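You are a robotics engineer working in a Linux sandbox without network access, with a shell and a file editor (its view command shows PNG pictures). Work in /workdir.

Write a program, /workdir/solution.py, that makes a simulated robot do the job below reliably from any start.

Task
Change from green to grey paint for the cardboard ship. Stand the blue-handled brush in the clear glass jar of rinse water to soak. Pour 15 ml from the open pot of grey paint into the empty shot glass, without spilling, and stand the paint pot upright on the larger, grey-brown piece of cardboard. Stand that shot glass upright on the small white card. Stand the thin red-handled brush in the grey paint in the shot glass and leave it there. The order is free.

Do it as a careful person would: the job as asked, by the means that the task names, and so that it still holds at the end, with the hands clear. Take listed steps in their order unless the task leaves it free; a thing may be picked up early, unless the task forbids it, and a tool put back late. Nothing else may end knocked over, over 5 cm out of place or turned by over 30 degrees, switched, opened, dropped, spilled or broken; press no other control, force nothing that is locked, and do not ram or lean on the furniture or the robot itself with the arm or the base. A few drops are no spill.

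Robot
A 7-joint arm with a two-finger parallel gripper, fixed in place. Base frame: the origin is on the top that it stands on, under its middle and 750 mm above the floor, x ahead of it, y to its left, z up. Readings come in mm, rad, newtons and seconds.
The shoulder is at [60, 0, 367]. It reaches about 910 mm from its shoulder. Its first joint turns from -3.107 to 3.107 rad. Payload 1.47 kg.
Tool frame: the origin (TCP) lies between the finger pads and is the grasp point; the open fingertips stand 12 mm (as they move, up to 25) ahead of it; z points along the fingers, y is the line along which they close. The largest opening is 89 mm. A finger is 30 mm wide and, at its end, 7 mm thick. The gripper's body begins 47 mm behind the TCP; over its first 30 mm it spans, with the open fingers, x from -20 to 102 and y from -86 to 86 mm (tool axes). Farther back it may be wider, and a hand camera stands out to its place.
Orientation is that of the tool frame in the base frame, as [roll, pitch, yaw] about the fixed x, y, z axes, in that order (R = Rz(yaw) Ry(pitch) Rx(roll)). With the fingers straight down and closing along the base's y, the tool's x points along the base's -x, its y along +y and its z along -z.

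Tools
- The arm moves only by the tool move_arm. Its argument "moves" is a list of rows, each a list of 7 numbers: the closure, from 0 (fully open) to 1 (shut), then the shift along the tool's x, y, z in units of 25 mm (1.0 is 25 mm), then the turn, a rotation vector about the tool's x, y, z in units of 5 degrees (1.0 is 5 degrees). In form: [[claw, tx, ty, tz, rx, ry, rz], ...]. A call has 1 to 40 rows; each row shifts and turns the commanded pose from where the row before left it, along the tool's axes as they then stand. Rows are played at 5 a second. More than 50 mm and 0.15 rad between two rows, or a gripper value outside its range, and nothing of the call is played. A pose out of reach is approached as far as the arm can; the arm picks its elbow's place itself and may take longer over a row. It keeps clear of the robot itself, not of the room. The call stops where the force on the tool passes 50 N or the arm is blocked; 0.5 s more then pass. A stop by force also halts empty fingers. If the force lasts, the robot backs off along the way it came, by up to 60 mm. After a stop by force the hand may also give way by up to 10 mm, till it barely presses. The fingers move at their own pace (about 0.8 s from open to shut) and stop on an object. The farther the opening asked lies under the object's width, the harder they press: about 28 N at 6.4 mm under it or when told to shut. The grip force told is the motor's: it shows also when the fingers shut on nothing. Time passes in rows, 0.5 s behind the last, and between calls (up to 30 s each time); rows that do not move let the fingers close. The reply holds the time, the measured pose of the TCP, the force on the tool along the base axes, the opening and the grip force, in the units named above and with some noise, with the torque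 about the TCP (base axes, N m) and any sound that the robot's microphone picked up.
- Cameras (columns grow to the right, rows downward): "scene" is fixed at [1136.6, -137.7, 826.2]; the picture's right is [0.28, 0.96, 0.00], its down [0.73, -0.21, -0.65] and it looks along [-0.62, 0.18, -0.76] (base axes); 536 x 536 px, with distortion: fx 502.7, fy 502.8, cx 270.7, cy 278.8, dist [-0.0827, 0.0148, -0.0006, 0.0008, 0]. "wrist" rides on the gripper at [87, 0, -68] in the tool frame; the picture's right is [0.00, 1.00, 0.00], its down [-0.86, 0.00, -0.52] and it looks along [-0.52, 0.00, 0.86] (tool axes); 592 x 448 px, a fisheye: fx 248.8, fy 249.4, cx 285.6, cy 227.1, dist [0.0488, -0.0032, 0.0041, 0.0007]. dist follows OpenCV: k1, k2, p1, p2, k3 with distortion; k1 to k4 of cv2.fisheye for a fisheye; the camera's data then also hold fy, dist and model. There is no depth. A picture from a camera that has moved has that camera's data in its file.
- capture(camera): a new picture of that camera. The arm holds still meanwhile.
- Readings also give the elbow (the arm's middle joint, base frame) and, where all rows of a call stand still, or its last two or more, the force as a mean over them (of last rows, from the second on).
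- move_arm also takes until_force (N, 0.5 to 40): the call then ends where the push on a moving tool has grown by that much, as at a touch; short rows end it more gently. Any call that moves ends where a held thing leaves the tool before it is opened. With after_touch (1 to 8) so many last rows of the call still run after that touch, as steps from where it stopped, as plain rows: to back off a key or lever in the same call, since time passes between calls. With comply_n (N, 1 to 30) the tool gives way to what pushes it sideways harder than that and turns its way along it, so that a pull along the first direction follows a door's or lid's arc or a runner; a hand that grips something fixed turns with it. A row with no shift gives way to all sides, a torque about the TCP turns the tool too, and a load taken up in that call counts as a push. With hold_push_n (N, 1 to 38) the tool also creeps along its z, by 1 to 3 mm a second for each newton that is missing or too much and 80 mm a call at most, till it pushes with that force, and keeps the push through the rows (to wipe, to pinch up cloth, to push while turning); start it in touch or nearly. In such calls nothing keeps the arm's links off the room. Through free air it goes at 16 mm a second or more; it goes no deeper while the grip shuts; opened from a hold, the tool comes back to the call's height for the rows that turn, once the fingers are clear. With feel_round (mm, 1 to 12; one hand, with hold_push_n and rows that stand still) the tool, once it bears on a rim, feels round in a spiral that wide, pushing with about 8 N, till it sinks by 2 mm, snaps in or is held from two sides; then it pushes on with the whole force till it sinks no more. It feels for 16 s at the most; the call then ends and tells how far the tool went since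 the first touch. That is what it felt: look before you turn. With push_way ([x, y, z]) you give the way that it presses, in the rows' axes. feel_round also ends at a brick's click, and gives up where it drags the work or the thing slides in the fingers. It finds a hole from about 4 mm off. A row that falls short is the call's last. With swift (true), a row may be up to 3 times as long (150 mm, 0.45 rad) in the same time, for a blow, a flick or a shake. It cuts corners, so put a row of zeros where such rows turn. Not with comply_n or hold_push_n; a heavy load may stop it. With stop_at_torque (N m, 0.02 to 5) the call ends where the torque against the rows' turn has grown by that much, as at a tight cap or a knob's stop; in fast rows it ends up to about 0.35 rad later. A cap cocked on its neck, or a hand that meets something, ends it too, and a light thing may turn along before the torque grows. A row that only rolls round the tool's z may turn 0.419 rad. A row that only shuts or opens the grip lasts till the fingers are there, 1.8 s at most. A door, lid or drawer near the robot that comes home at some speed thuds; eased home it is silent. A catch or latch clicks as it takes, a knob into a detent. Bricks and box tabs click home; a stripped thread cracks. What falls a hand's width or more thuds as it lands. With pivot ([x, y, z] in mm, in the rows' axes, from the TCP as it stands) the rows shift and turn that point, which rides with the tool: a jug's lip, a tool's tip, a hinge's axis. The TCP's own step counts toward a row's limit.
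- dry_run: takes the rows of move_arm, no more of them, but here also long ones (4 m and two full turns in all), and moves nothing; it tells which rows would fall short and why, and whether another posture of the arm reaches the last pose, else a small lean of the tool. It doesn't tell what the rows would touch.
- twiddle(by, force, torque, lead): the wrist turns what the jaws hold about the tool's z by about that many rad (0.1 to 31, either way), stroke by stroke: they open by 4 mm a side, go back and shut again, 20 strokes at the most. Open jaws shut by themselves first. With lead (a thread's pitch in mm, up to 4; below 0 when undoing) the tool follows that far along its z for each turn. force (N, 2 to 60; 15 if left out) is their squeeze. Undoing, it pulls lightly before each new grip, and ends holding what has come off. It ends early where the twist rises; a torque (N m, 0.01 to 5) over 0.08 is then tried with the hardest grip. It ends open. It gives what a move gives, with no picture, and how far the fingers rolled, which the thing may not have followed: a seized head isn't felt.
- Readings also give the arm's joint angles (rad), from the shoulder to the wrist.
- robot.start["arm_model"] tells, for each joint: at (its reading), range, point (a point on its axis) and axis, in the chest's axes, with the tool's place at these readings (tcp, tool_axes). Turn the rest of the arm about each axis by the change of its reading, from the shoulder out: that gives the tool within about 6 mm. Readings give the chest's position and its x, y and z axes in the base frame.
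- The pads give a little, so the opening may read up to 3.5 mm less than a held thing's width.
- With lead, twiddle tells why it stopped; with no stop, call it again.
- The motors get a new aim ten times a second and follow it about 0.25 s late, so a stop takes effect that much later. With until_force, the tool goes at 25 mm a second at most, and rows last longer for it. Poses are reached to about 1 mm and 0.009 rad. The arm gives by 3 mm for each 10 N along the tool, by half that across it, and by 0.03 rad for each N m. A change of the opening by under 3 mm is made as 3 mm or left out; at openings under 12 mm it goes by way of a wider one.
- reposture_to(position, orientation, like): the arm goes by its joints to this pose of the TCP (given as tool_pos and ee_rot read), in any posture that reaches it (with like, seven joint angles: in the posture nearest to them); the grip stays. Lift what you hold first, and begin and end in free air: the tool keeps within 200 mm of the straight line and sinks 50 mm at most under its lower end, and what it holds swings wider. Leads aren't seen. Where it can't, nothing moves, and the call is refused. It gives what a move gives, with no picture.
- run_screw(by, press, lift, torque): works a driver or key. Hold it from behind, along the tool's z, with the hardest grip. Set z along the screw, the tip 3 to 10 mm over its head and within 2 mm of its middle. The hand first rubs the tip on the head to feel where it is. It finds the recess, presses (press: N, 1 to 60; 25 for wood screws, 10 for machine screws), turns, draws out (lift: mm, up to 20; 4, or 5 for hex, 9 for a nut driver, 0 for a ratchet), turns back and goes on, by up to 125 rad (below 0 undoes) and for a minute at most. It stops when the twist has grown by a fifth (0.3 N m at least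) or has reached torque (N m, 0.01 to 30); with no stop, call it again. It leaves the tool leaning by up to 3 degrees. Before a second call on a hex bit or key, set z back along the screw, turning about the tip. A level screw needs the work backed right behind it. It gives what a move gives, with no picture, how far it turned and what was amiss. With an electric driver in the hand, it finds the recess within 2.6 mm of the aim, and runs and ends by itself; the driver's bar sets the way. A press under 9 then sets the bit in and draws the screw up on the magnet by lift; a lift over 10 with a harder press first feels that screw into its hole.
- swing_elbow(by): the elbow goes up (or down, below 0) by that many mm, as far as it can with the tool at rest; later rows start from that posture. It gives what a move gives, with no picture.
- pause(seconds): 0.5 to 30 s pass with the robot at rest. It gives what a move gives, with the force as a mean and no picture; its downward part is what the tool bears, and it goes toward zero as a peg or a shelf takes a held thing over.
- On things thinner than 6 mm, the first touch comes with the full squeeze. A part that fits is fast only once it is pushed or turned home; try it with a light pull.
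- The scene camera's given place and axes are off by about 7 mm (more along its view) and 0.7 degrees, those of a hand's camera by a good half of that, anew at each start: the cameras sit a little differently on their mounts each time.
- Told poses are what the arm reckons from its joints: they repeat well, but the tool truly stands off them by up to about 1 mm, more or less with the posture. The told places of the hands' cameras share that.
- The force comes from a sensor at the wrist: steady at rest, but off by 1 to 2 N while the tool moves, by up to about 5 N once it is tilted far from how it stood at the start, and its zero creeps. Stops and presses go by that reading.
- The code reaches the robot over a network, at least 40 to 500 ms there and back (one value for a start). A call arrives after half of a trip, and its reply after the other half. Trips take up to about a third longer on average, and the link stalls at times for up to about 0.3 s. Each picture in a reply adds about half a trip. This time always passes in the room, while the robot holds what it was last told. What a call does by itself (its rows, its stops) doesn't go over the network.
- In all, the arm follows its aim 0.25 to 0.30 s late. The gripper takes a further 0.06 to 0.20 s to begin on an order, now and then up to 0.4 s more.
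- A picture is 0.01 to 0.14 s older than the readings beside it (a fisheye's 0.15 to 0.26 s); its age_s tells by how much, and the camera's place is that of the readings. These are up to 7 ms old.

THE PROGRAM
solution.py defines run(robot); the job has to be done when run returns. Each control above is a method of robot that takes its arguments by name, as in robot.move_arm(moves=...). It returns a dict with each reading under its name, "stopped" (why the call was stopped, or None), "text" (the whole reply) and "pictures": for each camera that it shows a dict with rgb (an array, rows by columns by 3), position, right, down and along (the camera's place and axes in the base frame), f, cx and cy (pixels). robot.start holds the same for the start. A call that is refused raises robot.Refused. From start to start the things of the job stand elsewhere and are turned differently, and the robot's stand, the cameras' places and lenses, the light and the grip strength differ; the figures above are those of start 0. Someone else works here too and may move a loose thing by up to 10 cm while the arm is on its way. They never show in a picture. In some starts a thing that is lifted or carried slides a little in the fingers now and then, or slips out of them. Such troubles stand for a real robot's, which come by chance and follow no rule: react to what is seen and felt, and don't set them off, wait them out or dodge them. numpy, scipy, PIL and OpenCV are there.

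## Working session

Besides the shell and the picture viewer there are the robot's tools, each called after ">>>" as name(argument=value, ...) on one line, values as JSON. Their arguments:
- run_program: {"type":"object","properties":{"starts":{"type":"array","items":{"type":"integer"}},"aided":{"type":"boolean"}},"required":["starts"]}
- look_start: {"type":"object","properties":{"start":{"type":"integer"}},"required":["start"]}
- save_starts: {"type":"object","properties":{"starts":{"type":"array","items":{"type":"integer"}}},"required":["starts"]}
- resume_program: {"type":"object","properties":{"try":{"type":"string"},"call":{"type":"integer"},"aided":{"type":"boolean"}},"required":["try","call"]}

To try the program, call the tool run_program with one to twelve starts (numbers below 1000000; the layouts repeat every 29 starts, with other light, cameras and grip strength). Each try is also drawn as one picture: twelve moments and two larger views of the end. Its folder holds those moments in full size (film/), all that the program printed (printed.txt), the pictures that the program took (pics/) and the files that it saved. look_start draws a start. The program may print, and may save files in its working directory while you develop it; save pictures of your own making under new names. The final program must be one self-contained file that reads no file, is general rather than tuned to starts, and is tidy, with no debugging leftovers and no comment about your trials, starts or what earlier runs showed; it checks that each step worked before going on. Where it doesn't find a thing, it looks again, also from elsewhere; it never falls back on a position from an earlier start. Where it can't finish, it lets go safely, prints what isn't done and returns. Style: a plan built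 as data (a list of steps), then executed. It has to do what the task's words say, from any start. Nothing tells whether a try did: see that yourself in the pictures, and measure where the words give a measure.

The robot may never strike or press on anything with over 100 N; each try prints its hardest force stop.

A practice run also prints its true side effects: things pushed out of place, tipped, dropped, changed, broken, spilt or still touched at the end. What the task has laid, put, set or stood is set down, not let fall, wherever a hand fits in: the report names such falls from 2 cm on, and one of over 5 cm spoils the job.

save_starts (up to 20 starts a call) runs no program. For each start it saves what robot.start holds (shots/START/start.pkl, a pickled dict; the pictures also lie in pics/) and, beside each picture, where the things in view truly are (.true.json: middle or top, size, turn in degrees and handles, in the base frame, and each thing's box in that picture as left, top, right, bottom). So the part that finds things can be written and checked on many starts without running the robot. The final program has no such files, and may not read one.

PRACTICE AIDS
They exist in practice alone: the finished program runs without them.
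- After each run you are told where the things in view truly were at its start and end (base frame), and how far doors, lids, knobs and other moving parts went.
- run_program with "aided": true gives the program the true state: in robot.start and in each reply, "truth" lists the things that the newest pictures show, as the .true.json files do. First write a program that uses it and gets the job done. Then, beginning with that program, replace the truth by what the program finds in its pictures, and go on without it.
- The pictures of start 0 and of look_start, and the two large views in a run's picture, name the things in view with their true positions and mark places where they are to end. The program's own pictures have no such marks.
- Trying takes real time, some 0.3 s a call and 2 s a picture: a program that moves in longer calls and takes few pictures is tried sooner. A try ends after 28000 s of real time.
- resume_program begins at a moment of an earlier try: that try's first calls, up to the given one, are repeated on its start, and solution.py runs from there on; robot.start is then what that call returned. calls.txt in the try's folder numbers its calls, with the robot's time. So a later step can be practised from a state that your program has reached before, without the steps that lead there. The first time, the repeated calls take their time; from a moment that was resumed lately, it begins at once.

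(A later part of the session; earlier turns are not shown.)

View /workdir/view/a.png

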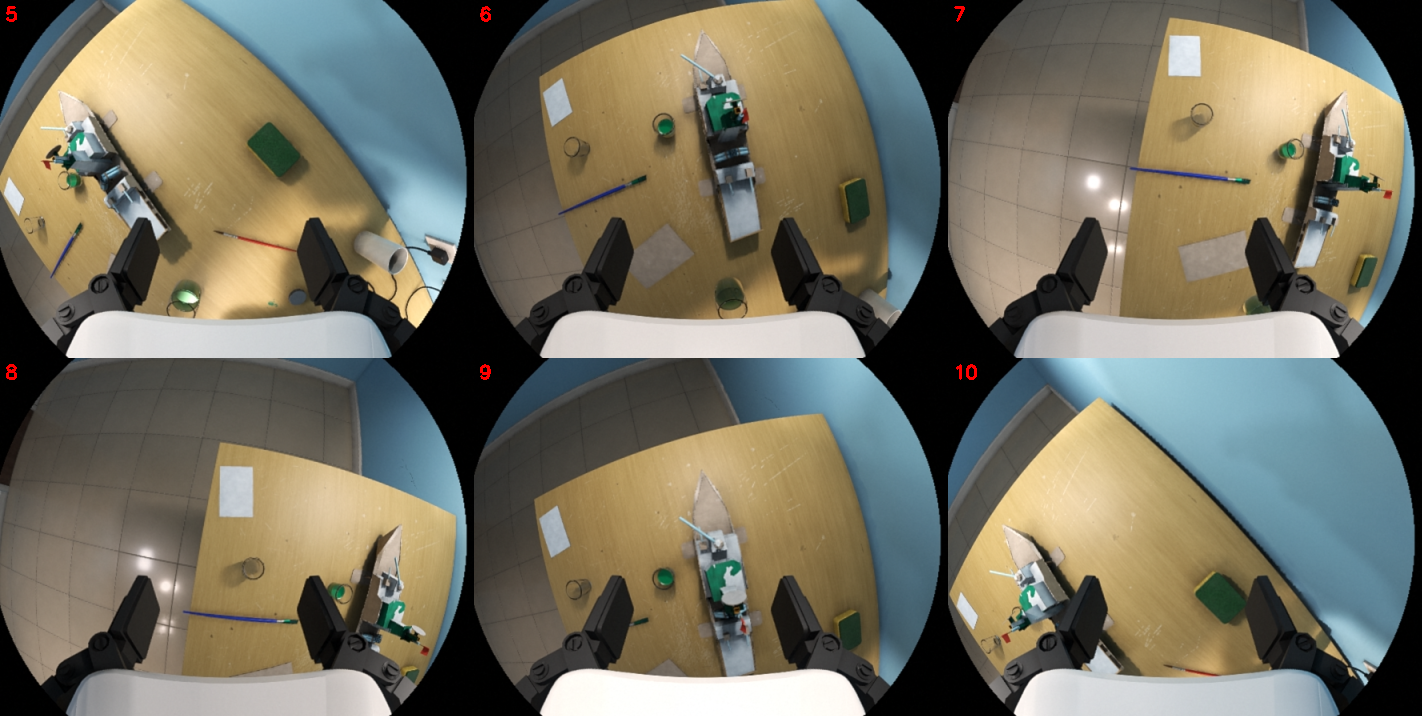

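```bash
cd /workdir/dev; wc -l head.py parts/*.py devlog.py; cat parts/50_desk.py
```

```text
   31 head.py
   53 parts/05_things.py
   68 parts/10_geometry.py
   69 parts/20_view.py
   23 parts/25_calib.py
  182 parts/30_find.py
   28 parts/35_level.py
  195 parts/40_arm.py
   32 parts/45_survey.py
  135 parts/50_desk.py
  340 parts/60_plan.py
   50 parts/62_seat.py
  392 parts/70_job.py
   45 devlog.py
 1643 total
# ---------------------------------------------------------------- the desk and what stands on it

def desk_top(grid, vote):
    """The rectangle that takes in the most votes for wood, and the heading of one of its sides."""
    best = np.zeros(vote.shape, bool), 0.0
    for heading in np.arange(0, 90) * DEG:
        strips = [np.ones(vote.shape, bool)] * 2
        for k in (0, 1, 0, 1):
            bins = ((grid - grid[0, 0]) @ level(heading + k * np.pi / 2) / CELL).astype(int)
            bins -= bins.min()
            total = np.cumsum(np.bincount(bins.ravel(), (vote * strips[1 - k]).ravel()))
            last = np.argmax(total - np.minimum.accumulate(total))
            strips[k] = (bins > np.argmin(total[:last + 1])) & (bins <= last)
        if vote[strips[0] & strips[1]].sum() > vote[best[0]].sum():
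            best = strips[0] & strips[1], heading
    return best


def wall(views, top, heading):
    """Points of the wall: it rises behind that edge of the desk beyond which the pictures show the most blue."""
    def blueness(points):
        return sum((seen & (log[:, 2] - log[:, 0] > 0.3)).sum() for log, seen in (view.read(points, view.log) for view in views))

    along = np.arange(-1000, 1001, 20.0)[:, None]
    edges = [((top @ out).max() * out + along * np.cross(UP, out), out) for out in level(heading + np.arange(4) * np.pi / 2)]
    edge, out = max(edges, key=lambda pair: blueness(pair[0] + 70 * pair[1]))
    return (edge + 10 * out + np.arange(0, 700, 25.0)[:, None, None] * UP).reshape(-1, 3)


def block(low, high, step=12):
    ticks = [np.linspace(a, b, int((b - a) / step) + 2) for a, b in zip(low, high)]
    return np.stack(np.meshgrid(*ticks), -1).reshape(-1, 3)


def tube(centre, radius, top):
    ring = centre + radius * level(np.arange(0, 360, 15) * DEG)
    return (ring + np.arange(top, 0, -8.0)[:, None, None] * UP).reshape(-1, 3)


def outside(thing, place, points):
    """How far points lie outside the footprint of a thing."""
    offset = points - place.centre
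    if isinstance(thing, Vessel):
        return np.hypot(offset[..., 0], offset[..., 1]) - thing.radius
    width = thing.width if isinstance(thing, Sheet) else 3 * thing.radius
    return np.maximum(np.abs(offset @ level(place.heading)) - thing.length / 2,
                      np.abs(offset @ level(place.heading + np.pi / 2)) - width / 2)


class Desk:
    """Where the things of the job are, and the room that is not known to be free."""

    def __init__(self, views, heading):
        self.centre = polar(400, heading, 0)
        self.grid = lattice(self.centre, 630, CELL, 0)
        self.heights = np.arange(0, 225, 8.0)
        wood, seen = fuse(views, self.grid, lambda view, points: view.read(points, np.float32(view.wood > 0.68)), 900)
        top, side = desk_top(self.grid, np.where(seen & (span(self.grid) > 300), wood - 0.35, 0.02))
        self.top = ndimage.binary_erosion(top)
        self.fixed = np.vstack([wall(views, self.grid[top], side), block(*STAND), tube(np.zeros(3), 70, 450)])
        self.solid = np.repeat(self.top[..., None], len(self.heights), 2)
        self.sightings = np.zeros(self.solid.shape, np.int16)
        self.accounted = np.zeros(self.top.shape, bool)
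        self.places, self.standing, self.trees = {}, {}, {}
        for view in views:
            self.carve(view)

    def carve(self, view):
        """Frees the room through which a picture shows the bare desk, or the red cap of the closed paint pot."""
        cells = np.nonzero(self.solid)
        heights, bare = self.heights[cells[2]], np.float32(view.wood > 0.68)
        low = np.maximum(bare, cv2.dilate(np.float32(view.red > 0.7), disc(4)))
        bare, low, seen = view.read(self.grid[cells[:2]] + heights[:, None] * UP, cv2.erode(bare, disc(1)), cv2.erode(low, disc(1)))
        self.solid[cells] = ~(seen & (np.where(heights > POT.top + 10, low, bare) > 0.9))
        self.sightings[cells] += seen
        self.trees = {}

    def may_hold(self, thing, points):
        """Whether the thing can be at these points: on the desk before the robot, and not where another of its kind is."""
        cells = np.moveaxis((points - self.grid[0, 0])[..., :2] / CELL, -1, 0)
        free = ndimage.map_coordinates(self.top, cells, order=0) & (points @ unit(at(self.centre, 0)) > 90)
        for other, place in self.places.items():
            if type(other) is type(thing) and other is not thing and not isinstance(thing, Brush):
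                free &= outside(other, place, points) > 8
        return free

    def note(self, thing, place):
        if isinstance(thing, Vessel):
            place.centre[2] = sum(sheet.top for sheet in (CARD, CARDBOARD)
                                  if outside(sheet, self.places[sheet], place.centre) < 0)
        self.places[thing] = place
        self.accounted |= outside(thing, place, self.grid) < 14
        self.trees = {}

    def stand(self, brush, ends):
        self.standing[brush], self.trees = ends, {}

    def lose(self, thing, near):
        """Notes that the thing has to be searched for."""
        self.places[thing], self.trees = Sighting(at(near, 0), 0.0, 0.0), {}
        self.standing.pop(thing, None)

    def clutter(self):
        """Points of all that rises from the desk and is not a thing of the job."""
        layer = self.solid[..., 0] & ~self.accounted
        layer = ndimage.binary_dilation(ndimage.binary_opening(layer, np.ones((2, 2)))) & layer
        points = [self.grid[layer]]
        for k, z in list(enumerate(self.heights))[1:]:
            layer = (ndimage.binary_dilation(layer) if k % 2 else layer) & self.solid[..., k] & ~self.accounted
            if z > 125:
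                layer &= self.sightings[..., k] >= 4
            points.append(self.grid[layer] + z * UP)
            if k == 2:      # paint may stand in a glass, which the pictures show as free room
                points += [self.grid[layer] + z * UP for z in (30, 40, GLASS.top)]
        return np.vstack(points)

    def obstacles(self, *but):
        """A search tree of all that is in the way, but for the things named."""
        if but in self.trees:
            return self.trees[but]
        points = [self.fixed, self.clutter()]
        for thing, place in self.places.items():
            if thing in but or isinstance(thing, Sheet):
                continue
            if isinstance(thing, Vessel):
                points.append(tube(place.centre, thing.radius, thing.top))
            elif thing in self.standing:
                points.append(np.linspace(*self.standing[thing], 30))
            else:
                along = np.linspace(-0.5, 0.5, 30)[:, None] * thing.length * level(place.heading)
                points.append(at(place.centre, 2 * thing.radius) + along)
        self.trees[but] = cKDTree(np.vstack(points), balanced_tree=False)
        return self.trees[but]
```

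```bash
cd /workdir/dev; cat parts/70_job.py
```

```text
# ---------------------------------------------------------------- the steps

def shifted(thing, before, after):
    """How far the farthest part of a thing has come."""
    distance = np.linalg.norm((after.centre - before.centre)[:2])
    if isinstance(thing, Vessel):
        return distance
    folds = 2 if isinstance(thing, Sheet) else 1
    return distance + thing.length / 2 * abs(wrap(folds * (after.heading - before.heading))) / folds


def dip(peak, hold):
    """The pot's tilts, row by row: from its rest briskly to near the peak, slowly up to it, and back after the hold."""
    return np.r_[np.linspace(REST, peak - 12, 2 + int((peak - 12 - REST) / 5))[1:], peak - np.arange(10, -1, -2),
                 [peak] * round(5 * hold), np.linspace(peak, REST, 2 + int((peak - REST) / 6))[1:]]


class Job:
    """The steps of the job. Each raises Trouble where it did not work, and may then be run again."""

    def __init__(self, robot):
        self.arm, self.desk, self.planner, self.way = Arm(robot), None, None, None
        self.grip = self.first_grip = None      # how the load sits now, and how it was taken
        self.firm = True                        # whether it was last seen near where it was taken
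        self.surveys, self.poured, self.tilt = 0, 0.0, FIRST_TILT

    # ------------------------------------------------------------ looking

    def survey(self):
        self.arm.open_to(OPENING)
        self.surveys += 1
        return survey(self.arm, (0, 9, -9)[(self.surveys - 1) % 3] * DEG)

    def find_things(self):
        views, heading = self.survey()
        self.desk = Desk(views, heading)
        self.planner = Planner(self.arm, self.desk)
        for thing in THINGS:
            self.desk.note(thing, find(thing, views, Sighting(polar(430, heading, 0), 0.0, 0.0), 520, 2.0, self.desk.may_hold))
        print('  scores', [round(self.desk.places[thing].score, 2) for thing in THINGS])
        for thing in THINGS:
            if self.desk.places[thing].score < SURE:
                self.search(thing)

    def look(self):
        """Takes a picture, and learns from it of free room and of how the load sits in the hand."""
        view = self.arm.look()
        self.desk.carve(view)
        if self.grip:
            self.need_load()
            grip, score = (seat_vessel if isinstance(self.grip.thing, Vessel) else seat_brush)(view, self.first_grip)
            self.grip = grip if score > 0.1 else self.grip
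            self.firm = score > 0.1 and np.linalg.norm(grip.foot - self.first_grip.foot) < grip.thing.play
            print('  seat', (grip.foot - self.first_grip.foot).round(1), round(score, 2), self.arm.width, DEVG(self))
        return view

    def spot(self, thing, views, half=115, slack=0):
        """Notes where the pictures show the thing, if farther than slack from its known place; tells whether they do."""
        known = self.desk.places[thing]
        place = find(thing, views, known, half, 1.5 if half < 200 else 2.0, self.desk.may_hold)
        print('  spot', thing.name, round(place.score, 2), round(shifted(thing, known, place), 1), DEV(thing, place))
        shift = shifted(thing, known, place)
        if place.score >= SURE and (shift >= slack or known.score < SURE):
            self.desk.note(thing, place)
        return place.score >= SURE or (known.score >= SURE and shift < 7 and place.score >= SURE / 2)

    def search(self, thing):
        """Looks for a thing from above, from one side after another, and with an empty hand all over the desk."""
        centre, views = self.desk.places[thing].centre, []
        for aside in (0, 90, -90):
            self.travel(self.planner.viewpoint(centre + aside * level(bearing(centre) + np.pi / 2), self.grip))
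            views.append(self.look())
            if self.spot(thing, views, 280 if isinstance(thing, Brush) else 130):
                return
        if not self.grip:
            self.travel(self.planner.viewpoint(self.desk.centre + 130 * UP, None))
            if self.spot(thing, self.survey()[0], 700):
                return
        raise Trouble(f"the {thing.name} is not in sight")

    # ------------------------------------------------------------ moving, taking and leaving things

    def travel(self, way):
        print('  way', round(way.cost), round(min(way.gap, 99)), way.q.round(1), end=' ')
        if way.cost >= UNREACHED:
            raise Setback("the place is out of the arm's reach")
        self.way = way
        rise, onward = self.planner.route(way, self.grip)
        if self.grip and isinstance(self.grip.thing, Vessel):
            self.arm.attempt([self.arm.chain.pose(rise[-1])], step=GENTLE)
            self.need_load()
            rise = rise[:0]
        self.arm.travel(np.vstack([rise, onward]), way.start)
        print(np.abs(self.arm.q - way.q).max().round(2))

    def come_to(self, thing, plan, slack=0):
        """Goes to the start of a planned way and looks; plans anew until the thing is where the plan has it."""
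        for _ in range(4):
            way = plan()
            if way.cost >= UNREACHED:
                self.search(thing)
                way = plan()
            before = self.desk.places[thing]
            self.travel(way)
            if not self.spot(thing, [self.look()], slack=slack):
                self.search(thing)
            elif shifted(thing, before, self.desk.places[thing]) < 20:
                return way
        raise Trouble(f"the {thing.name} is not where the hand expects it")

    def holds(self, thing):
        return self.grip is not None and self.grip.thing is thing

    def loaded(self):
        """Whether the opening fits the thing that the hand should hold."""
        return abs(self.arm.width - 2 * self.grip.thing.radius) < 3.5

    def need_load(self):
        if not self.loaded():
            raise Trouble(f"the {self.grip.thing.name} is not in the hand")

    def need_firm(self):
        if not self.firm:
            raise Trouble(f"the {self.grip.thing.name} has slid in the fingers")

    def take(self, thing, *uses):
        """Picks a thing up, with a grip that suits what is to be done with it."""
        if self.holds(thing):
            return
        if self.grip:
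            self.put_back()
        arm, places, grip = self.arm, self.desk.places, None

        def plan():
            nonlocal grip
            grip = self.planner.grip(thing, *uses)[0]
            return self.planner.pick(grip)

        arm.open_to(thing.gape)
        if places[thing].score < SURE:
            self.search(thing)
            arm.open_to(thing.gape)
        way = self.come_to(thing, plan)
        poses = only(pick_ways(grip, places[thing], way.choice))
        p, frame = poses[-1]
        if isinstance(thing, Vessel):
            before = places[thing]
            arm.go(p - 60 * frame[:, 2], step=25)
            if not self.spot(thing, [self.look()], slack=5) or places[thing] is not before:
                arm.follow(poses[:1])
                raise Trouble(f"the {thing.name} has moved")
            arm.go(p, step=15, until_force=8)
        else:
            arm.follow(poses[:-1] + [(p + 8 * UP, frame)], step=30, until_force=8)
            touched = arm.touch(p - 6 * UP, 5)
            print('  touch', touched, (arm.p - p).round(1), arm.width)
            sink = (thing.gape / 2 - thing.radius) * abs(frame[2, 1])
            arm.attempt([(at(p, min(arm.p[2] - sink, p[2] + 2) - 0.7), frame)])
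        arm.open_to(0)
        self.grip, self.first_grip, self.firm = grip, grip, True
        print('  grip', arm.width, (arm.p - p).round(1), DEVG(self), round(grip.cost))
        if not self.loaded():
            self.let_go(thing.gape)
            arm.follow(poses[:1], step=25)
            raise Trouble(f"the fingers did not close on the {thing.name}")
        arm.go(arm.aim[0] + 25 * UP, step=GENTLE)
        self.look()
        self.need_firm()
        if isinstance(thing, Brush):
            arm.attempt([(self.planner.way_out(self.grip), frame)], step=15)
            self.need_load()

    def let_go(self, opening):
        self.arm.open_to(opening)
        self.grip = None

    def lower(self, p, frame):
        """Lowers the load until it meets what is under it, about at the pose, lets it go and backs away."""
        arm, grip = self.arm, self.grip
        arm.go(p + 18 * UP, frame, step=20)
        touched = arm.touch(p - 15 * UP, 3)
        print('  touch', touched, (arm.p - p).round(1), DEVG(self))
        if not touched or not self.loaded():
            raise Trouble(f"the {grip.thing.name} did not come to rest")
        if isinstance(grip.thing, Vessel):
            self.desk.note(grip.thing, Sighting(arm.p + arm.frame @ grip.foot, 0.0, 1.0))
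        self.let_go(grip.thing.gape)
        arm.go(arm.p - 120 * frame[:, 2], step=25)

    def set_down(self, spot, way):
        """Stands the vessel in the hand on a spot, from the start of a way there, and sees where it stands."""
        vessel = self.grip.thing
        _, over, _, down = only(place_ways(self.grip, spot, way.choice))
        self.arm.go(*over, step=25)
        self.lower(*down)
        view = self.look()
        if not self.spot(vessel, [view]):
            self.search(vessel)
        return view

    def put_back(self):
        """Returns the load to where it was taken from."""
        thing = self.grip.thing
        grip = self.grip if isinstance(thing, Vessel) else self.first_grip
        way = self.planner.pick(grip)
        self.travel(way)
        p, frame = only(pick_ways(grip, self.desk.places[thing], way.choice))[-1]
        self.arm.go(p + 60 * UP, step=25)
        self.lower(p, frame)

    # ------------------------------------------------------------ the steps of the plan

    def ready_glass(self):
        """Moves the shot glass to a free spot if it cannot well be poured into where it stands."""
        spot = self.planner.pouring_place(grips(POT)[1])
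        if spot is not self.desk.places[GLASS] or self.holds(GLASS):
            self.take(GLASS, lambda grip: self.planner.place(grip, spot))
            way = self.planner.place(self.grip, spot)
            self.travel(way)
            self.look()
            self.set_down(spot, way)

    def gauge(self):
        """Sees how much paint is in the glass under the pot's lip."""
        before, view = self.desk.places[GLASS], self.look()
        if not self.spot(GLASS, [view], 20) or shifted(GLASS, before, self.desk.places[GLASS]) > 8:
            raise Trouble("the shot glass has moved")
        height, score = paint_level(view, self.desk.places[GLASS].centre)
        if score > 0.13:
            self.poured = millilitres(height)
        elif self.poured > 6:
            raise Trouble("the paint in the shot glass is not in sight")
        print('  poured', round(self.tilt, 1), round(self.poured, 1), round(score, 2))
        return self.poured

    def pour(self, amount):
        """Tips the pot again and again, each time farther and for less long, and gauges the paint in between."""
        arm, places = self.arm, self.desk.places
        self.ready_glass()
        self.tilt = max(self.tilt - 7, FIRST_TILT)
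        self.take(POT, lambda grip: self.planner.pour(grip, places[GLASS]),
                  lambda grip: self.planner.place(grip, places[CARDBOARD], CARDBOARD))
        heading = self.come_to(GLASS, lambda: self.planner.pour(self.grip, places[GLASS])).choice[0, 0]

        def tilted(angles):
            return [pour_pose(self.grip, places[GLASS], heading, angle * DEG) for angle in angles]

        arm.follow(tilted([0]), step=25)
        try:
            arm.follow(tilted(np.linspace(0, REST, 8)))
            while (missing := amount - self.gauge()) > DOSES[0, 0]:
                self.need_firm()
                hold, step, lead = (np.interp(missing, DOSES[:, 0], column) for column in DOSES.T[1:])
                self.tilt += step
                beyond = max(self.tilt + lead - STEEPEST, 0)
                if beyond > 20:
                    raise Trouble("no more paint comes from the pot")
                arm.follow(tilted(dip(self.tilt + lead - beyond, hold + 0.15 * beyond)))
        finally:
            now = np.arccos(min(1, arm.frame[2] @ self.grip.axes[:, 2])) / DEG
            arm.attempt(tilted(np.linspace(now, 0, 2 + int(now / 6))[1:]))

    def stand_on(self, vessel, sheet):
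        places = self.desk.places

        def plan(grip):
            return self.planner.place(grip, places[sheet], sheet)

        if self.grip or outside(sheet, places[sheet], places[vessel].centre) > -vessel.radius:
            self.take(vessel, plan)
            way = self.come_to(sheet, lambda: plan(self.grip))
            view = self.set_down(Sighting(at(places[sheet].centre, sheet.top), 0.0, 1.0), way)
            if not self.spot(sheet, [view], slack=12):
                self.search(sheet)
        print('  inside', outside(sheet, places[sheet], places[vessel].centre).round(1))
        if outside(sheet, places[sheet], places[vessel].centre) > -vessel.radius:
            raise Trouble(f"the {vessel.name} does not stand well on the {sheet.name}")

    def stand_in(self, brush, vessel):
        arm, places = self.arm, self.desk.places
        self.take(brush, lambda grip: self.planner.stand(grip, vessel))
        way = self.come_to(vessel, lambda: self.planner.stand(self.grip, vessel), slack=7)

        def poses():
            return only(stand_ways(self.grip, vessel, places[vessel], way.choice))[1:]

        self.need_firm()
        arm.go(*poses()[0], step=25)
        self.look()
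        self.need_firm()
        over, inside, leant, away = poses()
        touched = (arm.attempt([over, (inside[0] + 20 * UP, inside[1])], step=12, until_force=3)
                   and arm.touch(inside[0] - 14 * UP, 2.5))
        early = arm.p[2] - inside[0][2]
        print('  touch', touched, (arm.p - inside[0]).round(1), DEVG(self))
        if not (touched and self.loaded()):
            self.firm = False
            arm.follow([over], step=15)
            raise Trouble(f"the {brush.name} did not meet the floor of the {vessel.name}")
        lift = (early + 2) * UP
        arm.follow([(inside[0] + lift, inside[1]), (leant[0] + lift, leant[1])], swing=0.05)
        arm.touch(leant[0] + lift - 6 * UP, 2)
        print('  touch', (arm.p - leant[0]).round(1), DEVG(self))
        self.let_go(RELEASE)
        self.desk.stand(brush, resting(brush, vessel, places[vessel], way.choice[0, 1]))
        arm.go(away[0] + lift, step=20)
        self.need_standing(brush, vessel, way.choice[0, 1])

    def need_standing(self, brush, vessel, towards):
        """Looks whether the brush rises from the vessel, and in doubt also from both sides of it."""
        place = self.desk.places[vessel]
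        for aside in (0, 90, -90):
            if aside:
                self.travel(self.planner.viewpoint(place.centre + vessel.top * UP + aside * level(towards + np.pi / 2), None))
            if stands_in(self.look(), brush, vessel, place):
                return
        self.desk.lose(brush, place.centre)
        raise Trouble(f"the {brush.name} does not stand in the {vessel.name}")

    def withdraw(self):
        self.travel(self.planner.viewpoint(polar(480, bearing(self.arm.p), 150), None))

    # ------------------------------------------------------------ trying, and giving up

    def recover(self):
        """After trouble: notes a load that is gone, and puts down one that has slid far."""
        if self.way:
            self.planner.failed.append(self.way.start[0])
        if self.grip:
            self.arm.open_to(0)
            if not self.loaded():
                self.desk.lose(self.grip.thing, self.arm.p)
                self.grip = None
            elif not self.firm:
                self.put_back()

    def carry_out(self, action, *arguments):
        """Tries a step until it has worked; tells whether it has."""
        failures = 0
        while failures < ATTEMPTS:
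            try:
                if failures:
                    self.recover()
                action(self, *arguments)
                return True
            except (Trouble, self.arm.robot.Refused) as trouble:
                print(f"  {trouble}")
                failures += ATTEMPTS // 2 if isinstance(trouble, Setback) else 1
        return False

    def give_up(self):
        """Puts down what the hand holds."""
        self.recover()
        if self.grip:
            self.put_back()


@dataclass(frozen=True)
class Step:
    label: str
    action: object
    arguments: tuple = ()
    needs: tuple = ()       # the steps that have to be done before it


FINDING = Step("find the things on the desk", Job.find_things)
POURING = Step("pour 15 ml of grey paint into the shot glass", Job.pour, (15.0,), (FINDING,))
SERVING = Step("stand the shot glass on the white card", Job.stand_on, (GLASS, CARD), (POURING,))
PLAN = [
    FINDING,
    POURING,
    Step("stand the paint pot on the cardboard", Job.stand_on, (POT, CARDBOARD), (POURING,)),
    SERVING,
    Step("stand the blue brush in the rinse jar", Job.stand_in, (BLUE, JAR), (FINDING,)),
    Step("stand the red brush in the shot glass", Job.stand_in, (RED, GLASS), (SERVING,)),
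    Step("take the hand away", Job.withdraw, (), (FINDING,)),
]


def run(robot):
    job, done = Job(robot), []
    for step in PLAN:
        if all(need in done for need in step.needs):
            print(step.label)
            if job.carry_out(step.action, *step.arguments):
                done.append(step)
            elif not job.carry_out(Job.give_up):
                break
    for step in PLAN:
        if step not in done:
            print(f"NOT DONE: {step.label}")
    print(f"About {job.poured:.1f} ml of grey paint were poured.")
```

```bash
cd /workdir/dev; cat head.py parts/05_things.py parts/10_geometry.py parts/20_view.py parts/25_calib.py parts/30_find.py parts/35_level.py
```

```text
from dataclasses import dataclass, replace

import cv2
import numpy as np
from scipy import ndimage, optimize
from scipy.spatial import cKDTree
from scipy.spatial.transform import Rotation

DEG = np.pi / 180
UP = np.array([0.0, 0.0, 1.0])
SHOULDER = np.array([60.0, 0.0, 367.0])
OPENING = 89.0
MOUNT = np.array([87.0, 0.0, -68.0])
SURVEY_HEIGHT = 305.0
CELL = 7.0
STAND = (-160, -130, 60), (150, 255, 125)
REACH = 649.0                               # of the wrist, from the shoulder
PAD = 15.0                                  # half the width of a finger
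LIP = 17.5                                  # radius of the pot's pouring edge
PAST = 4.0                                  # how far the lip is held past the middle of the glass
STEEP = 12 * DEG                            # the lean of a brush on its way into a vessel
RELEASE = 50.0                              # the opening that lets a standing brush go
SURE = 0.3                                  # the least score of a sighting that is trusted
UNREACHED = 1000.0                          # the cost of a way that the arm cannot follow
GENTLE = 8.0                                # mm a row when an open vessel is lifted
ATTEMPTS = 10
REST, FIRST_TILT, STEEPEST = 35, 50, 90     # tilts of the pot over the glass, in degrees
DOSES = np.array([                          # ml missing, hold (s), tilt added, and more of it for so short a hold
    (0.75, 0.0, 0.7, 7.3), (1.5, 0.0, 1.3, 7.3), (3.5, 0.4, 2.5, 5.0), (6.5, 1.4, 4.5, 2.0), (12.0, 3.0, 10.0, 0.0)])


# ---------------------------------------------------------------- the things of the job (mm)

@dataclass(frozen=True, eq=False)
class Vessel:
    name: str
    radius: float       # widest outer radius
    top: float          # height of the rim
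    rim: float          # radius of the line that the rim shows in a picture
    mouth: float        # inner radius at the rim
    floor: float        # height of the inner floor
    floor_radius: float
    gape: float = 80.0  # the opening with which the hand comes to it
    play: float = 9.0   # how far it may slide in the fingers before it is taken anew


@dataclass(frozen=True)
class Sheet:
    name: str
    length: float
    width: float
    top: float


@dataclass(frozen=True)
class Brush:
    name: str
    length: float
    head: float         # bristles and ferrule
    radius: float
    channel: int        # the colour of the handle: 0 red, 2 blue
    pinches: tuple      # where it may be taken, from the tip
    gape: float
    margin: float       # how far it is kept from the wall of the vessel that it is stood in
    play: float = 16.0


POT = Vessel("grey paint pot", 22.0, 50.0, 17.8, 17.0, 2.0, 20.0)
GLASS = Vessel("shot glass", 21.3, 50.0, 19.3, 18.6, 8.0, 14.25)
JAR = Vessel("rinse jar", 32.0, 85.0, 27.5, 26.0, 4.0, 27.0)
CARDBOARD = Sheet("cardboard", 150.0, 90.0, 3.0)
CARD = Sheet("white card", 110.0, 70.0, 2.0)
RED = Brush("red brush", 188.0, 51.0, 3.0, 0, (100, 113, 128, 150), 20.0, 3.7)
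BLUE = Brush("blue brush", 253.0, 51.0, 4.0, 2, (125, 140, 155), 22.0, 7.5)
THINGS = (CARDBOARD, CARD, POT, JAR, GLASS, RED, BLUE)


@dataclass
class Sighting:
    centre: np.ndarray  # on the desk
    heading: float      # of a sheet's long side, or towards a brush's bristles
    score: float


# ---------------------------------------------------------------- geometry

def unit(v):
    return v / np.linalg.norm(v, axis=-1, keepdims=True)


def turn(vector):
    """Rotation matrices of rotation vectors."""
    vector = np.asarray(vector, float)
    return Rotation.from_rotvec(vector.reshape(-1, 3)).as_matrix().reshape(vector.shape + (3,))


def turn_between(a, b):
    """Rotation vectors, in base axes, that take the orientations a to b."""
    m = b @ np.swapaxes(a, -1, -2)
    return Rotation.from_matrix(m.reshape(-1, 3, 3)).as_rotvec().reshape(m.shape[:-1])


def wrap(angle):
    return (angle + np.pi) % (2 * np.pi) - np.pi


def level(heading):
    """Horizontal unit vectors."""
    heading = np.asarray(heading, float)
    return np.stack([np.cos(heading), np.sin(heading), np.zeros_like(heading)], -1)


def at(xy, z):
    return np.array([xy[0], xy[1], z], float)


def bearing(p):
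    """Direction of a place as seen from the shoulder."""
    return np.arctan2(p[..., 1] - SHOULDER[1], p[..., 0] - SHOULDER[0])


def span(p):
    """Horizontal distance of a place from the shoulder."""
    return np.hypot(p[..., 0] - SHOULDER[0], p[..., 1] - SHOULDER[1])


def polar(radius, heading, z):
    return at(SHOULDER, z) + np.asarray(radius)[..., None] * level(heading)


def facing(heading, pitch):
    """Tool orientation that points along heading, pitch below level, with the camera on top."""
    heading, pitch = np.broadcast_arrays(np.asarray(heading, float), np.asarray(pitch, float))
    s, c = np.sin(pitch)[..., None], np.cos(pitch)[..., None]
    x, z = s * level(heading) + c * UP, c * level(heading) - s * UP
    return np.stack([x, np.cross(z, x), z], -1)


def combinations(*values):
    return np.stack(np.meshgrid(*values), -1).reshape(-1, len(values))


def offsets(steps, counts):
    """All combinations of up to so many steps either way."""
    return combinations(*[step * np.arange(-count, count + 1) for step, count in zip(steps, counts)])


def fingertip(width):
    """How far the fingertips stand ahead of the TCP."""
    return np.interp(width, [0, 22, 44, 67, OPENING], [25, 24.5, 22.5, 18.5, 12])


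# ---------------------------------------------------------------- pictures

class View:
    """A picture together with the camera that took it."""

    def __init__(self, picture, p, frame, width, mount):
        self.p, self.frame, self.width = p, frame, width
        self.rgb = np.asarray(picture["rgb"], np.float32)
        u, _, v = np.linalg.svd(np.array([picture["right"], picture["down"], picture["along"]], float))
        self.axes = u @ v
        self.focus = np.array([picture["f"], picture.get("fy", picture["f"])])
        self.middle = np.array([picture["cx"], picture["cy"]])
        self.dist = np.array(picture["dist"], float)
        self.log = np.log(cv2.GaussianBlur(self.rgb, (0, 0), 0.7) + 8)
        red, green, blue = np.moveaxis(self.log, -1, 0)
        yellow = green - blue - 0.6 * np.abs(red - green - 0.1)
        plain = (yellow > 0.22) & (green > 3.5)
        self.wood = yellow / (np.percentile(yellow[plain], 60) if plain.sum() > 500 else 0.36)
        self.wood_shade = np.median(self.rgb[plain, 1]) if plain.sum() > 500 else 130.0
        self.green, self.red = green - np.maximum(red, blue), red - np.maximum(green, blue)
        self.seat(mount)

    def project(self, points):
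        q = (np.asarray(points, float) - self.place) @ self.axes.T
        r = np.hypot(q[..., 0], q[..., 1]) + 1e-9
        t = np.arctan2(r, q[..., 2])
        gain = t * np.polyval([*self.dist[3::-1], 1], t * t) / r
        uv = q[..., :2] * gain[..., None] * self.focus + self.middle
        uv[t > 1.1] = -1000
        return uv

    def hide(self, low, high):
        """Marks a box, given in the tool's axes, as blocking the sight."""
        ticks = [np.linspace(a, b, 6) for a, b in zip(low, high)]
        uv = self.project(self.p + np.stack(np.meshgrid(*ticks), -1).reshape(-1, 3) @ self.frame.T)
        uv = uv[uv[:, 0] > -999]
        if len(uv) > 2:
            cv2.fillConvexPoly(self.clear, cv2.convexHull(uv.round().astype(np.int32)), 0)

    def seat(self, mount):
        """Sets the camera's place on the hand, and masks the hand in the picture."""
        self.place = self.p + self.frame @ mount
        self.clear = np.ones(self.rgb.shape[:2], np.float32)
        self.clear[int(self.project([self.p + self.frame @ (22, 0, -40.5)])[0, 1]):] = 0
        half, tip = self.width / 2, fingertip(self.width)
        for s in (1, -1):
            self.hide((-17, s * (half - 1), tip - 38), (17, s * (half + 12), tip + 2))
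            self.hide((-18, s * half, tip - 60), (20, s * (half + 24), tip - 34))
            self.hide((-16, s * half, tip - 75), (20, s * (half + 45), tip - 54))

    def read(self, points, *layers):
        """The layers' values at points in space, followed by where those points are in sight."""
        uv = self.project(points).astype(np.float32)
        shape, count = uv.shape[:-1], uv.size // 2
        flat = np.resize(uv, (-(-count // 1024), 1024, 2))
        values = []
        for layer in layers + (self.clear,):
            taken = cv2.remap(layer, flat, None, cv2.INTER_LINEAR)
            values.append(taken.reshape((-1,) + layer.shape[2:])[:count].reshape(shape + layer.shape[2:]))
        return (*values[:-1], values[-1] > 0.99)


def lattice(centre, half, step, z):
    """A square of points at one height; rows run along x and columns along y."""
    ticks = np.arange(-half, half + step / 2, step)
    x, y = np.meshgrid(centre[0] + ticks, centre[1] + ticks, indexing="ij")
    return np.stack([x, y, np.full_like(x, z)], -1)


def camera_mount(views):
    """Where the camera truly sits in the tool frame, from the outline of the open fingers."""
    view = views[-1]
    bright = np.minimum(np.max([view.rgb.mean(2) for view in views], 0), np.float32(90))
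    edge, outward, half = [], [], view.width / 2 + 0.7
    for s in (1, -1):
        for run_, normal in (([(x, s * half, 12) for x in np.linspace(-12, 11, 12)], (0, -0.7 * s, 0.7)),
                             ([(-15, s * half, z) for z in np.linspace(-16, 9, 12)], (-0.7, -0.7 * s, 0)),
                             ([(15, s * (half + y), 12) for y in np.linspace(3, 5.5, 8)], (0.7, 0, 0.7)),
                             ([(15, s * (half + 7), z) for z in np.linspace(1, 9, 6)], (0.7, 0.7 * s, 0))):
            edge += run_
            outward += [normal] * len(run_)
    edge, outward = view.p + np.array(edge) @ view.frame.T, np.array(outward) @ view.frame.T
    best = np.zeros(3)
    for step, count, gap in ((1.5, 9, 1.5), (0.5, 4, 0.7), (0.15, 5, 0.4)):
        ticks = step * np.arange(-count, count + 1)
        shifts = best + np.stack(np.meshgrid(ticks, ticks, ticks), -1).reshape(-1, 3)
        seen = edge - (shifts @ view.axes)[:, None]
        contrast = view.read(seen + gap * outward, bright)[0] - view.read(seen - gap * outward, bright)[0]
        best = shifts[np.argmax(contrast.mean(1))]
    return (view.place + best @ view.axes - view.p) @ view.frame


# ---------------------------------------------------------------- finding things

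def disc(radius):
    size = 2 * max(1, int(round(radius))) + 1
    return cv2.getStructuringElement(cv2.MORPH_ELLIPSE, (size, size))


def ring_kernel(radius, step):
    ticks = step * np.arange(-int(radius / step) - 2, int(radius / step) + 3)
    kernel = np.maximum(0, 1 - np.abs(np.hypot(ticks[:, None], ticks) - radius) / step)
    return (kernel / kernel.sum()).astype(np.float32)


def smear(image, kernel):
    return cv2.filter2D(np.asarray(image, np.float32), -1, kernel, borderType=cv2.BORDER_CONSTANT)


def ramp(value, low, high):
    return np.clip((value - low) / (high - low), 0, 1)


def fuse(views, grid, evidence, reach=480):
    """The mean over the views of evidence(view, grid) -> (values, seen); near views count more."""
    total, weights = np.zeros((2,) + grid.shape[:2], np.float32)
    for view in views:
        distance = np.linalg.norm(grid[..., :2] - view.place[:2], axis=-1)
        near = distance < reach
        if near.sum() < 100:
            continue
        box = ndimage.find_objects(near.astype(np.int8))[0]
        values, seen = evidence(view, grid[box])
        weight = seen * np.maximum(1 - distance[box] / reach, 0)
        total[box] += weight * values
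        weights[box] += weight
    return total / np.maximum(weights, 0.3), weights > 0.1


def vessel_evidence(thing, step, slack):
    """Scores places by a thin rim of the vessel's size, bright for the pot and dark for glass, and by what is under it."""
    def evidence(view, grid):
        shade, seen = view.read(grid + thing.top * UP, view.log[..., 1].copy())
        hat = cv2.MORPH_TOPHAT if thing is POT else cv2.MORPH_BLACKHAT
        line = ramp(cv2.morphologyEx(shade, hat, disc(4.5 / step)), 0.03, 0.22) * seen
        on, inside, outside = (ring_kernel(thing.rim + d, step) for d in (0, -6, 7))
        shown = smear(seen, on)
        rim = smear(line, on) / np.maximum(shown, 0.5) - 0.5 * (smear(line, inside) + smear(line, outside))
        rim = cv2.dilate(rim, disc(slack / step))
        green, red, wood, _ = view.read(grid + 0.4 * thing.top * UP, view.green, view.red, view.wood)
        core = disc(0.45 * thing.radius / step) / disc(0.45 * thing.radius / step).sum()
        if thing is POT:
            body = smear(ramp(wood, 0.6, 0.3) * ramp(green, 0.2, 0.08) * ramp(red, 0.5, 0.3), core) ** 2
        elif thing is GLASS:
            capped = view.read(grid + thing.top * UP, view.red)[0]
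            body = smear(ramp(green, 0.3, 0.15) * ramp(capped, 0.5, 0.35), core) ** 2
        else:
            body = smear(ramp(green, -0.08, 0.06), core)
        lit = smear(ramp(shade - np.log(view.wood_shade + 8), -1.2, -0.8) * seen, outside) / np.maximum(smear(seen, outside), 0.3)
        return np.maximum(rim, 0) * body * lit ** 2, shown > 0.55
    return evidence


def rim_contrast(thing, view, shade, centres, around):
    """How clearly a rim shows around each of the centres."""
    sign = 1 if thing is POT else -1
    (on, seen), (inner, _), (outer, clear) = (view.read(centres[:, None] + (thing.rim + d) * around, shade) for d in (0, -2.2, 2.4))
    line = np.minimum(sign * (on - inner), sign * (on - outer) + 0.1)
    return (np.clip(line, 0, 0.7) * (seen & clear)).mean(1)


def centre_rim(thing, view, centre):
    """The rim's centre from one near picture, to a fraction of a millimetre."""
    shade, around = np.log(view.rgb.mean(2) + 25), level(np.arange(0, 360, 6) * DEG)
    for step, count in ((0.7, 6), (0.15, 5)):
        centres = lattice(centre, step * count, step, centre[2]).reshape(-1, 3)
        centre = centres[np.argmax(rim_contrast(thing, view, shade, centres + thing.top * UP, around))]
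    return centre


def find_vessel(thing, views, known, half, step, may_hold):
    grid = lattice(known.centre, half + 2 * thing.radius, step, known.centre[2])
    score = fuse(views, grid, vessel_evidence(thing, step, 4 if len(views) > 1 else 1))[0] * may_hold(thing, grid)
    score = cv2.GaussianBlur(score, (0, 0), 0.7)
    best = np.unravel_index(np.argmax(score), score.shape)
    return Sighting(centre_rim(thing, views[0], grid[best]) if len(views) == 1 else grid[best], 0.0, float(score[best]))


def box_kernel(length, width, heading, step):
    reach = int(np.hypot(length, width) / 2 / step) + 1
    ticks = step * np.arange(-reach, reach + 1)
    along = ticks[:, None] * np.cos(heading) + ticks * np.sin(heading)
    across = ticks * np.cos(heading) - ticks[:, None] * np.sin(heading)
    return np.maximum(np.abs(along) - length / 2, np.abs(across) - width / 2)


def find_sheet(thing, views, known, half, step, may_hold):
    """A rectangle of the sheet's size that is plain and not wood, with wood around it."""
    step = 2.25 * step
    grid = lattice(known.centre, half + thing.length / 2, step, thing.top)

    def woody(view, points):
        wood, seen = view.read(points, view.wood)
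        return ramp(wood, 0.3, 0.7), seen

    def papery(view, points):
        log, wood, seen = view.read(points, view.log, view.wood)
        rough = cv2.morphologyEx(log[..., 1], cv2.MORPH_GRADIENT, disc(1))
        pale = log[..., 1] - np.log(view.wood_shade + 8)
        tone = ramp(pale, -0.1, 0.1) if thing is CARD else ramp(pale, -1.3, -0.9)
        return ramp(wood, 0.7, 0.45) * ramp(rough, 0.22, 0.1) * tone, seen

    (wood, seen), (paper, _) = fuse(views, grid, woody), fuse(views, grid, papery)
    best, possible = Sighting(known.centre, 0.0, -1.0), may_hold(thing, grid)
    for heading in np.arange(0, 180, 5) * DEG:
        outside = box_kernel(thing.length + 24, thing.width + 24, heading, step) + 12
        parts = [part / part.sum() for part in (outside < -4, (outside > -9) & (outside < 0), (outside > 0) & (outside < 9))]
        filled = smear(paper, parts[0]) / np.maximum(smear(seen, parts[0]), 0.7)
        border = (smear(wood, parts[2]) / np.maximum(smear(seen, parts[2]), 0.6)
                  - smear(wood, parts[1]) / np.maximum(smear(seen, parts[1]), 0.6))
        score = filled * border * possible
        peak = np.unravel_index(np.argmax(score), score.shape)
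        if score[peak] > best.score:
            best = Sighting(at(grid[peak], 0), heading, float(score[peak]))
    return best


def handle_hue(thing, view):
    """How far the colour of the brush's handle stands out over the other two."""
    return view.log[..., thing.channel] - np.maximum(view.log[..., 1], view.log[..., 2 - thing.channel])


def find_brush(thing, views, known, half, step, may_hold):
    """A thin line of the handle's colour and length, with the head at one end and nothing at the other."""
    grid = lattice(known.centre, half + thing.length / 2, step, thing.radius)

    def coloured(view, points):
        tint, sight = view.read(points, ramp(handle_hue(thing, view), 0.25, 0.6))
        return cv2.dilate(tint, disc(1)) if len(views) > 1 else tint, sight

    def darker(view, points):
        log, wood, sight = view.read(points, view.log, view.wood)
        dark = cv2.morphologyEx(log[..., 1], cv2.MORPH_BLACKHAT, disc(9 / step))
        plain = cv2.morphologyEx(wood, cv2.MORPH_BLACKHAT, disc(9 / step))
        return np.maximum(ramp(dark, 0.15, 0.45), ramp(plain, 0.15, 0.5)), sight

    (colour, seen), (head, _) = fuse(views, grid, coloured), fuse(views, grid, darker)

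    def sample(layer, points):
        return ndimage.map_coordinates(layer, np.moveaxis((points - grid[0, 0])[..., :2] / step, -1, 0), order=1)

    thin = colour - cv2.morphologyEx(colour, cv2.MORPH_OPEN, disc(10 / step))
    labels, _ = ndimage.label((thin > 0.3) & may_hold(thing, grid), np.ones((3, 3)))
    best = Sighting(known.centre, 0.0, 0.0)
    for label in np.flatnonzero(np.bincount(labels.ravel()) * step ** 2 > 100)[1:]:
        points = grid[labels == label]
        for _ in range(3):
            middle = points.mean(0)
            axis = np.linalg.svd(points - middle, full_matrices=False)[2][0]
            offsets = grid - middle
            beside = np.abs(offsets @ np.cross(UP, axis)) < thing.radius + 3
            points = grid[beside & (thin > 0.3) & (np.abs(offsets @ axis) < thing.length - thing.head)]
        for way in (axis, -axis):
            along = np.arange(-thing.length - 20, thing.length + 20, 1.0)
            line = middle + along[:, None] * way
            handle, length = int(thing.length - thing.head), int(thing.length)
            on = sample(seen.astype(np.float32), line)
            tint, mark = sample(thin, line), sample(head, line) * (1 - sample(colour, line))
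            fit = (np.correlate((2 * tint - 0.8) * on, np.r_[-np.ones(10), np.ones(handle), -np.ones(length - handle + 10)])
                   + np.correlate(2 * mark * on, np.r_[-np.ones(10), np.zeros(handle), np.ones(length - handle), -np.ones(10)]))
            first = int(np.argmax(fit))
            reversed_ = known.score >= SURE and way @ level(known.heading) < 0
            score = fit[first] / (1.2 * handle + 2.8 * thing.head + 16) - 0.35 * reversed_
            if score > best.score and tint[first + 10:first + 10 + handle].mean() > 0.35:
                best = Sighting(at(line[first + 10] + (thing.length - 1) / 2 * way, 0), np.arctan2(way[1], way[0]), score)
    return best


def find(thing, views, known, half, step, may_hold):
    """The best sighting of the thing within half of where it is known or thought to be."""
    finder = {Vessel: find_vessel, Sheet: find_sheet, Brush: find_brush}[type(thing)]
    return finder(thing, views, known, half, step, may_hold)


# ---------------------------------------------------------------- the paint in the glass

def bore(z):
    """The inner radius of the glass at a height."""
    return np.interp(z, (GLASS.floor, GLASS.top), (GLASS.floor_radius, GLASS.mouth))


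def millilitres(z):
    low, high = GLASS.floor_radius, bore(z)
    return np.pi / 3000 * (z - GLASS.floor) * (low * low + low * high + high * high)


def paint_level(view, centre):
    """The height at which a disc as wide as the glass best fits the grey seen through its mouth, and how well."""
    heights = np.arange(GLASS.floor + 2, GLASS.top - 3, 0.25)
    shifts = lattice((0, 0), 0.6, 0.3, 0).reshape(-1, 1, 1, 3)
    around = level(np.arange(0, 360, 5) * DEG)
    edge = centre + shifts + heights[:, None, None] * UP + (bore(heights) - 0.3)[:, None, None] * around
    sight = view.place - edge
    through = edge + sight * ((centre[2] + GLASS.top - edge[..., 2]) / sight[..., 2])[..., None] - centre
    grey = (view.rgb[..., 2] - view.rgb[..., 0]) / (cv2.blur(view.rgb.mean(2), (9, 9)) + 10)
    (inner, _), (outer, seen) = (view.read(edge + d * around, cv2.GaussianBlur(grey, (0, 0), 0.6)) for d in (-0.7, 0.7))
    seen &= np.hypot(through[..., 0], through[..., 1]) < GLASS.mouth - 2
    score = ((inner - outer) * seen).sum(-1) / np.maximum(seen.sum(-1), 20) * (1 - 0.25 * (shifts[..., 0, :] ** 2).sum(-1))
    best = np.unravel_index(np.argmax(score), score.shape)
    return heights[best[1]], score[best]
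```

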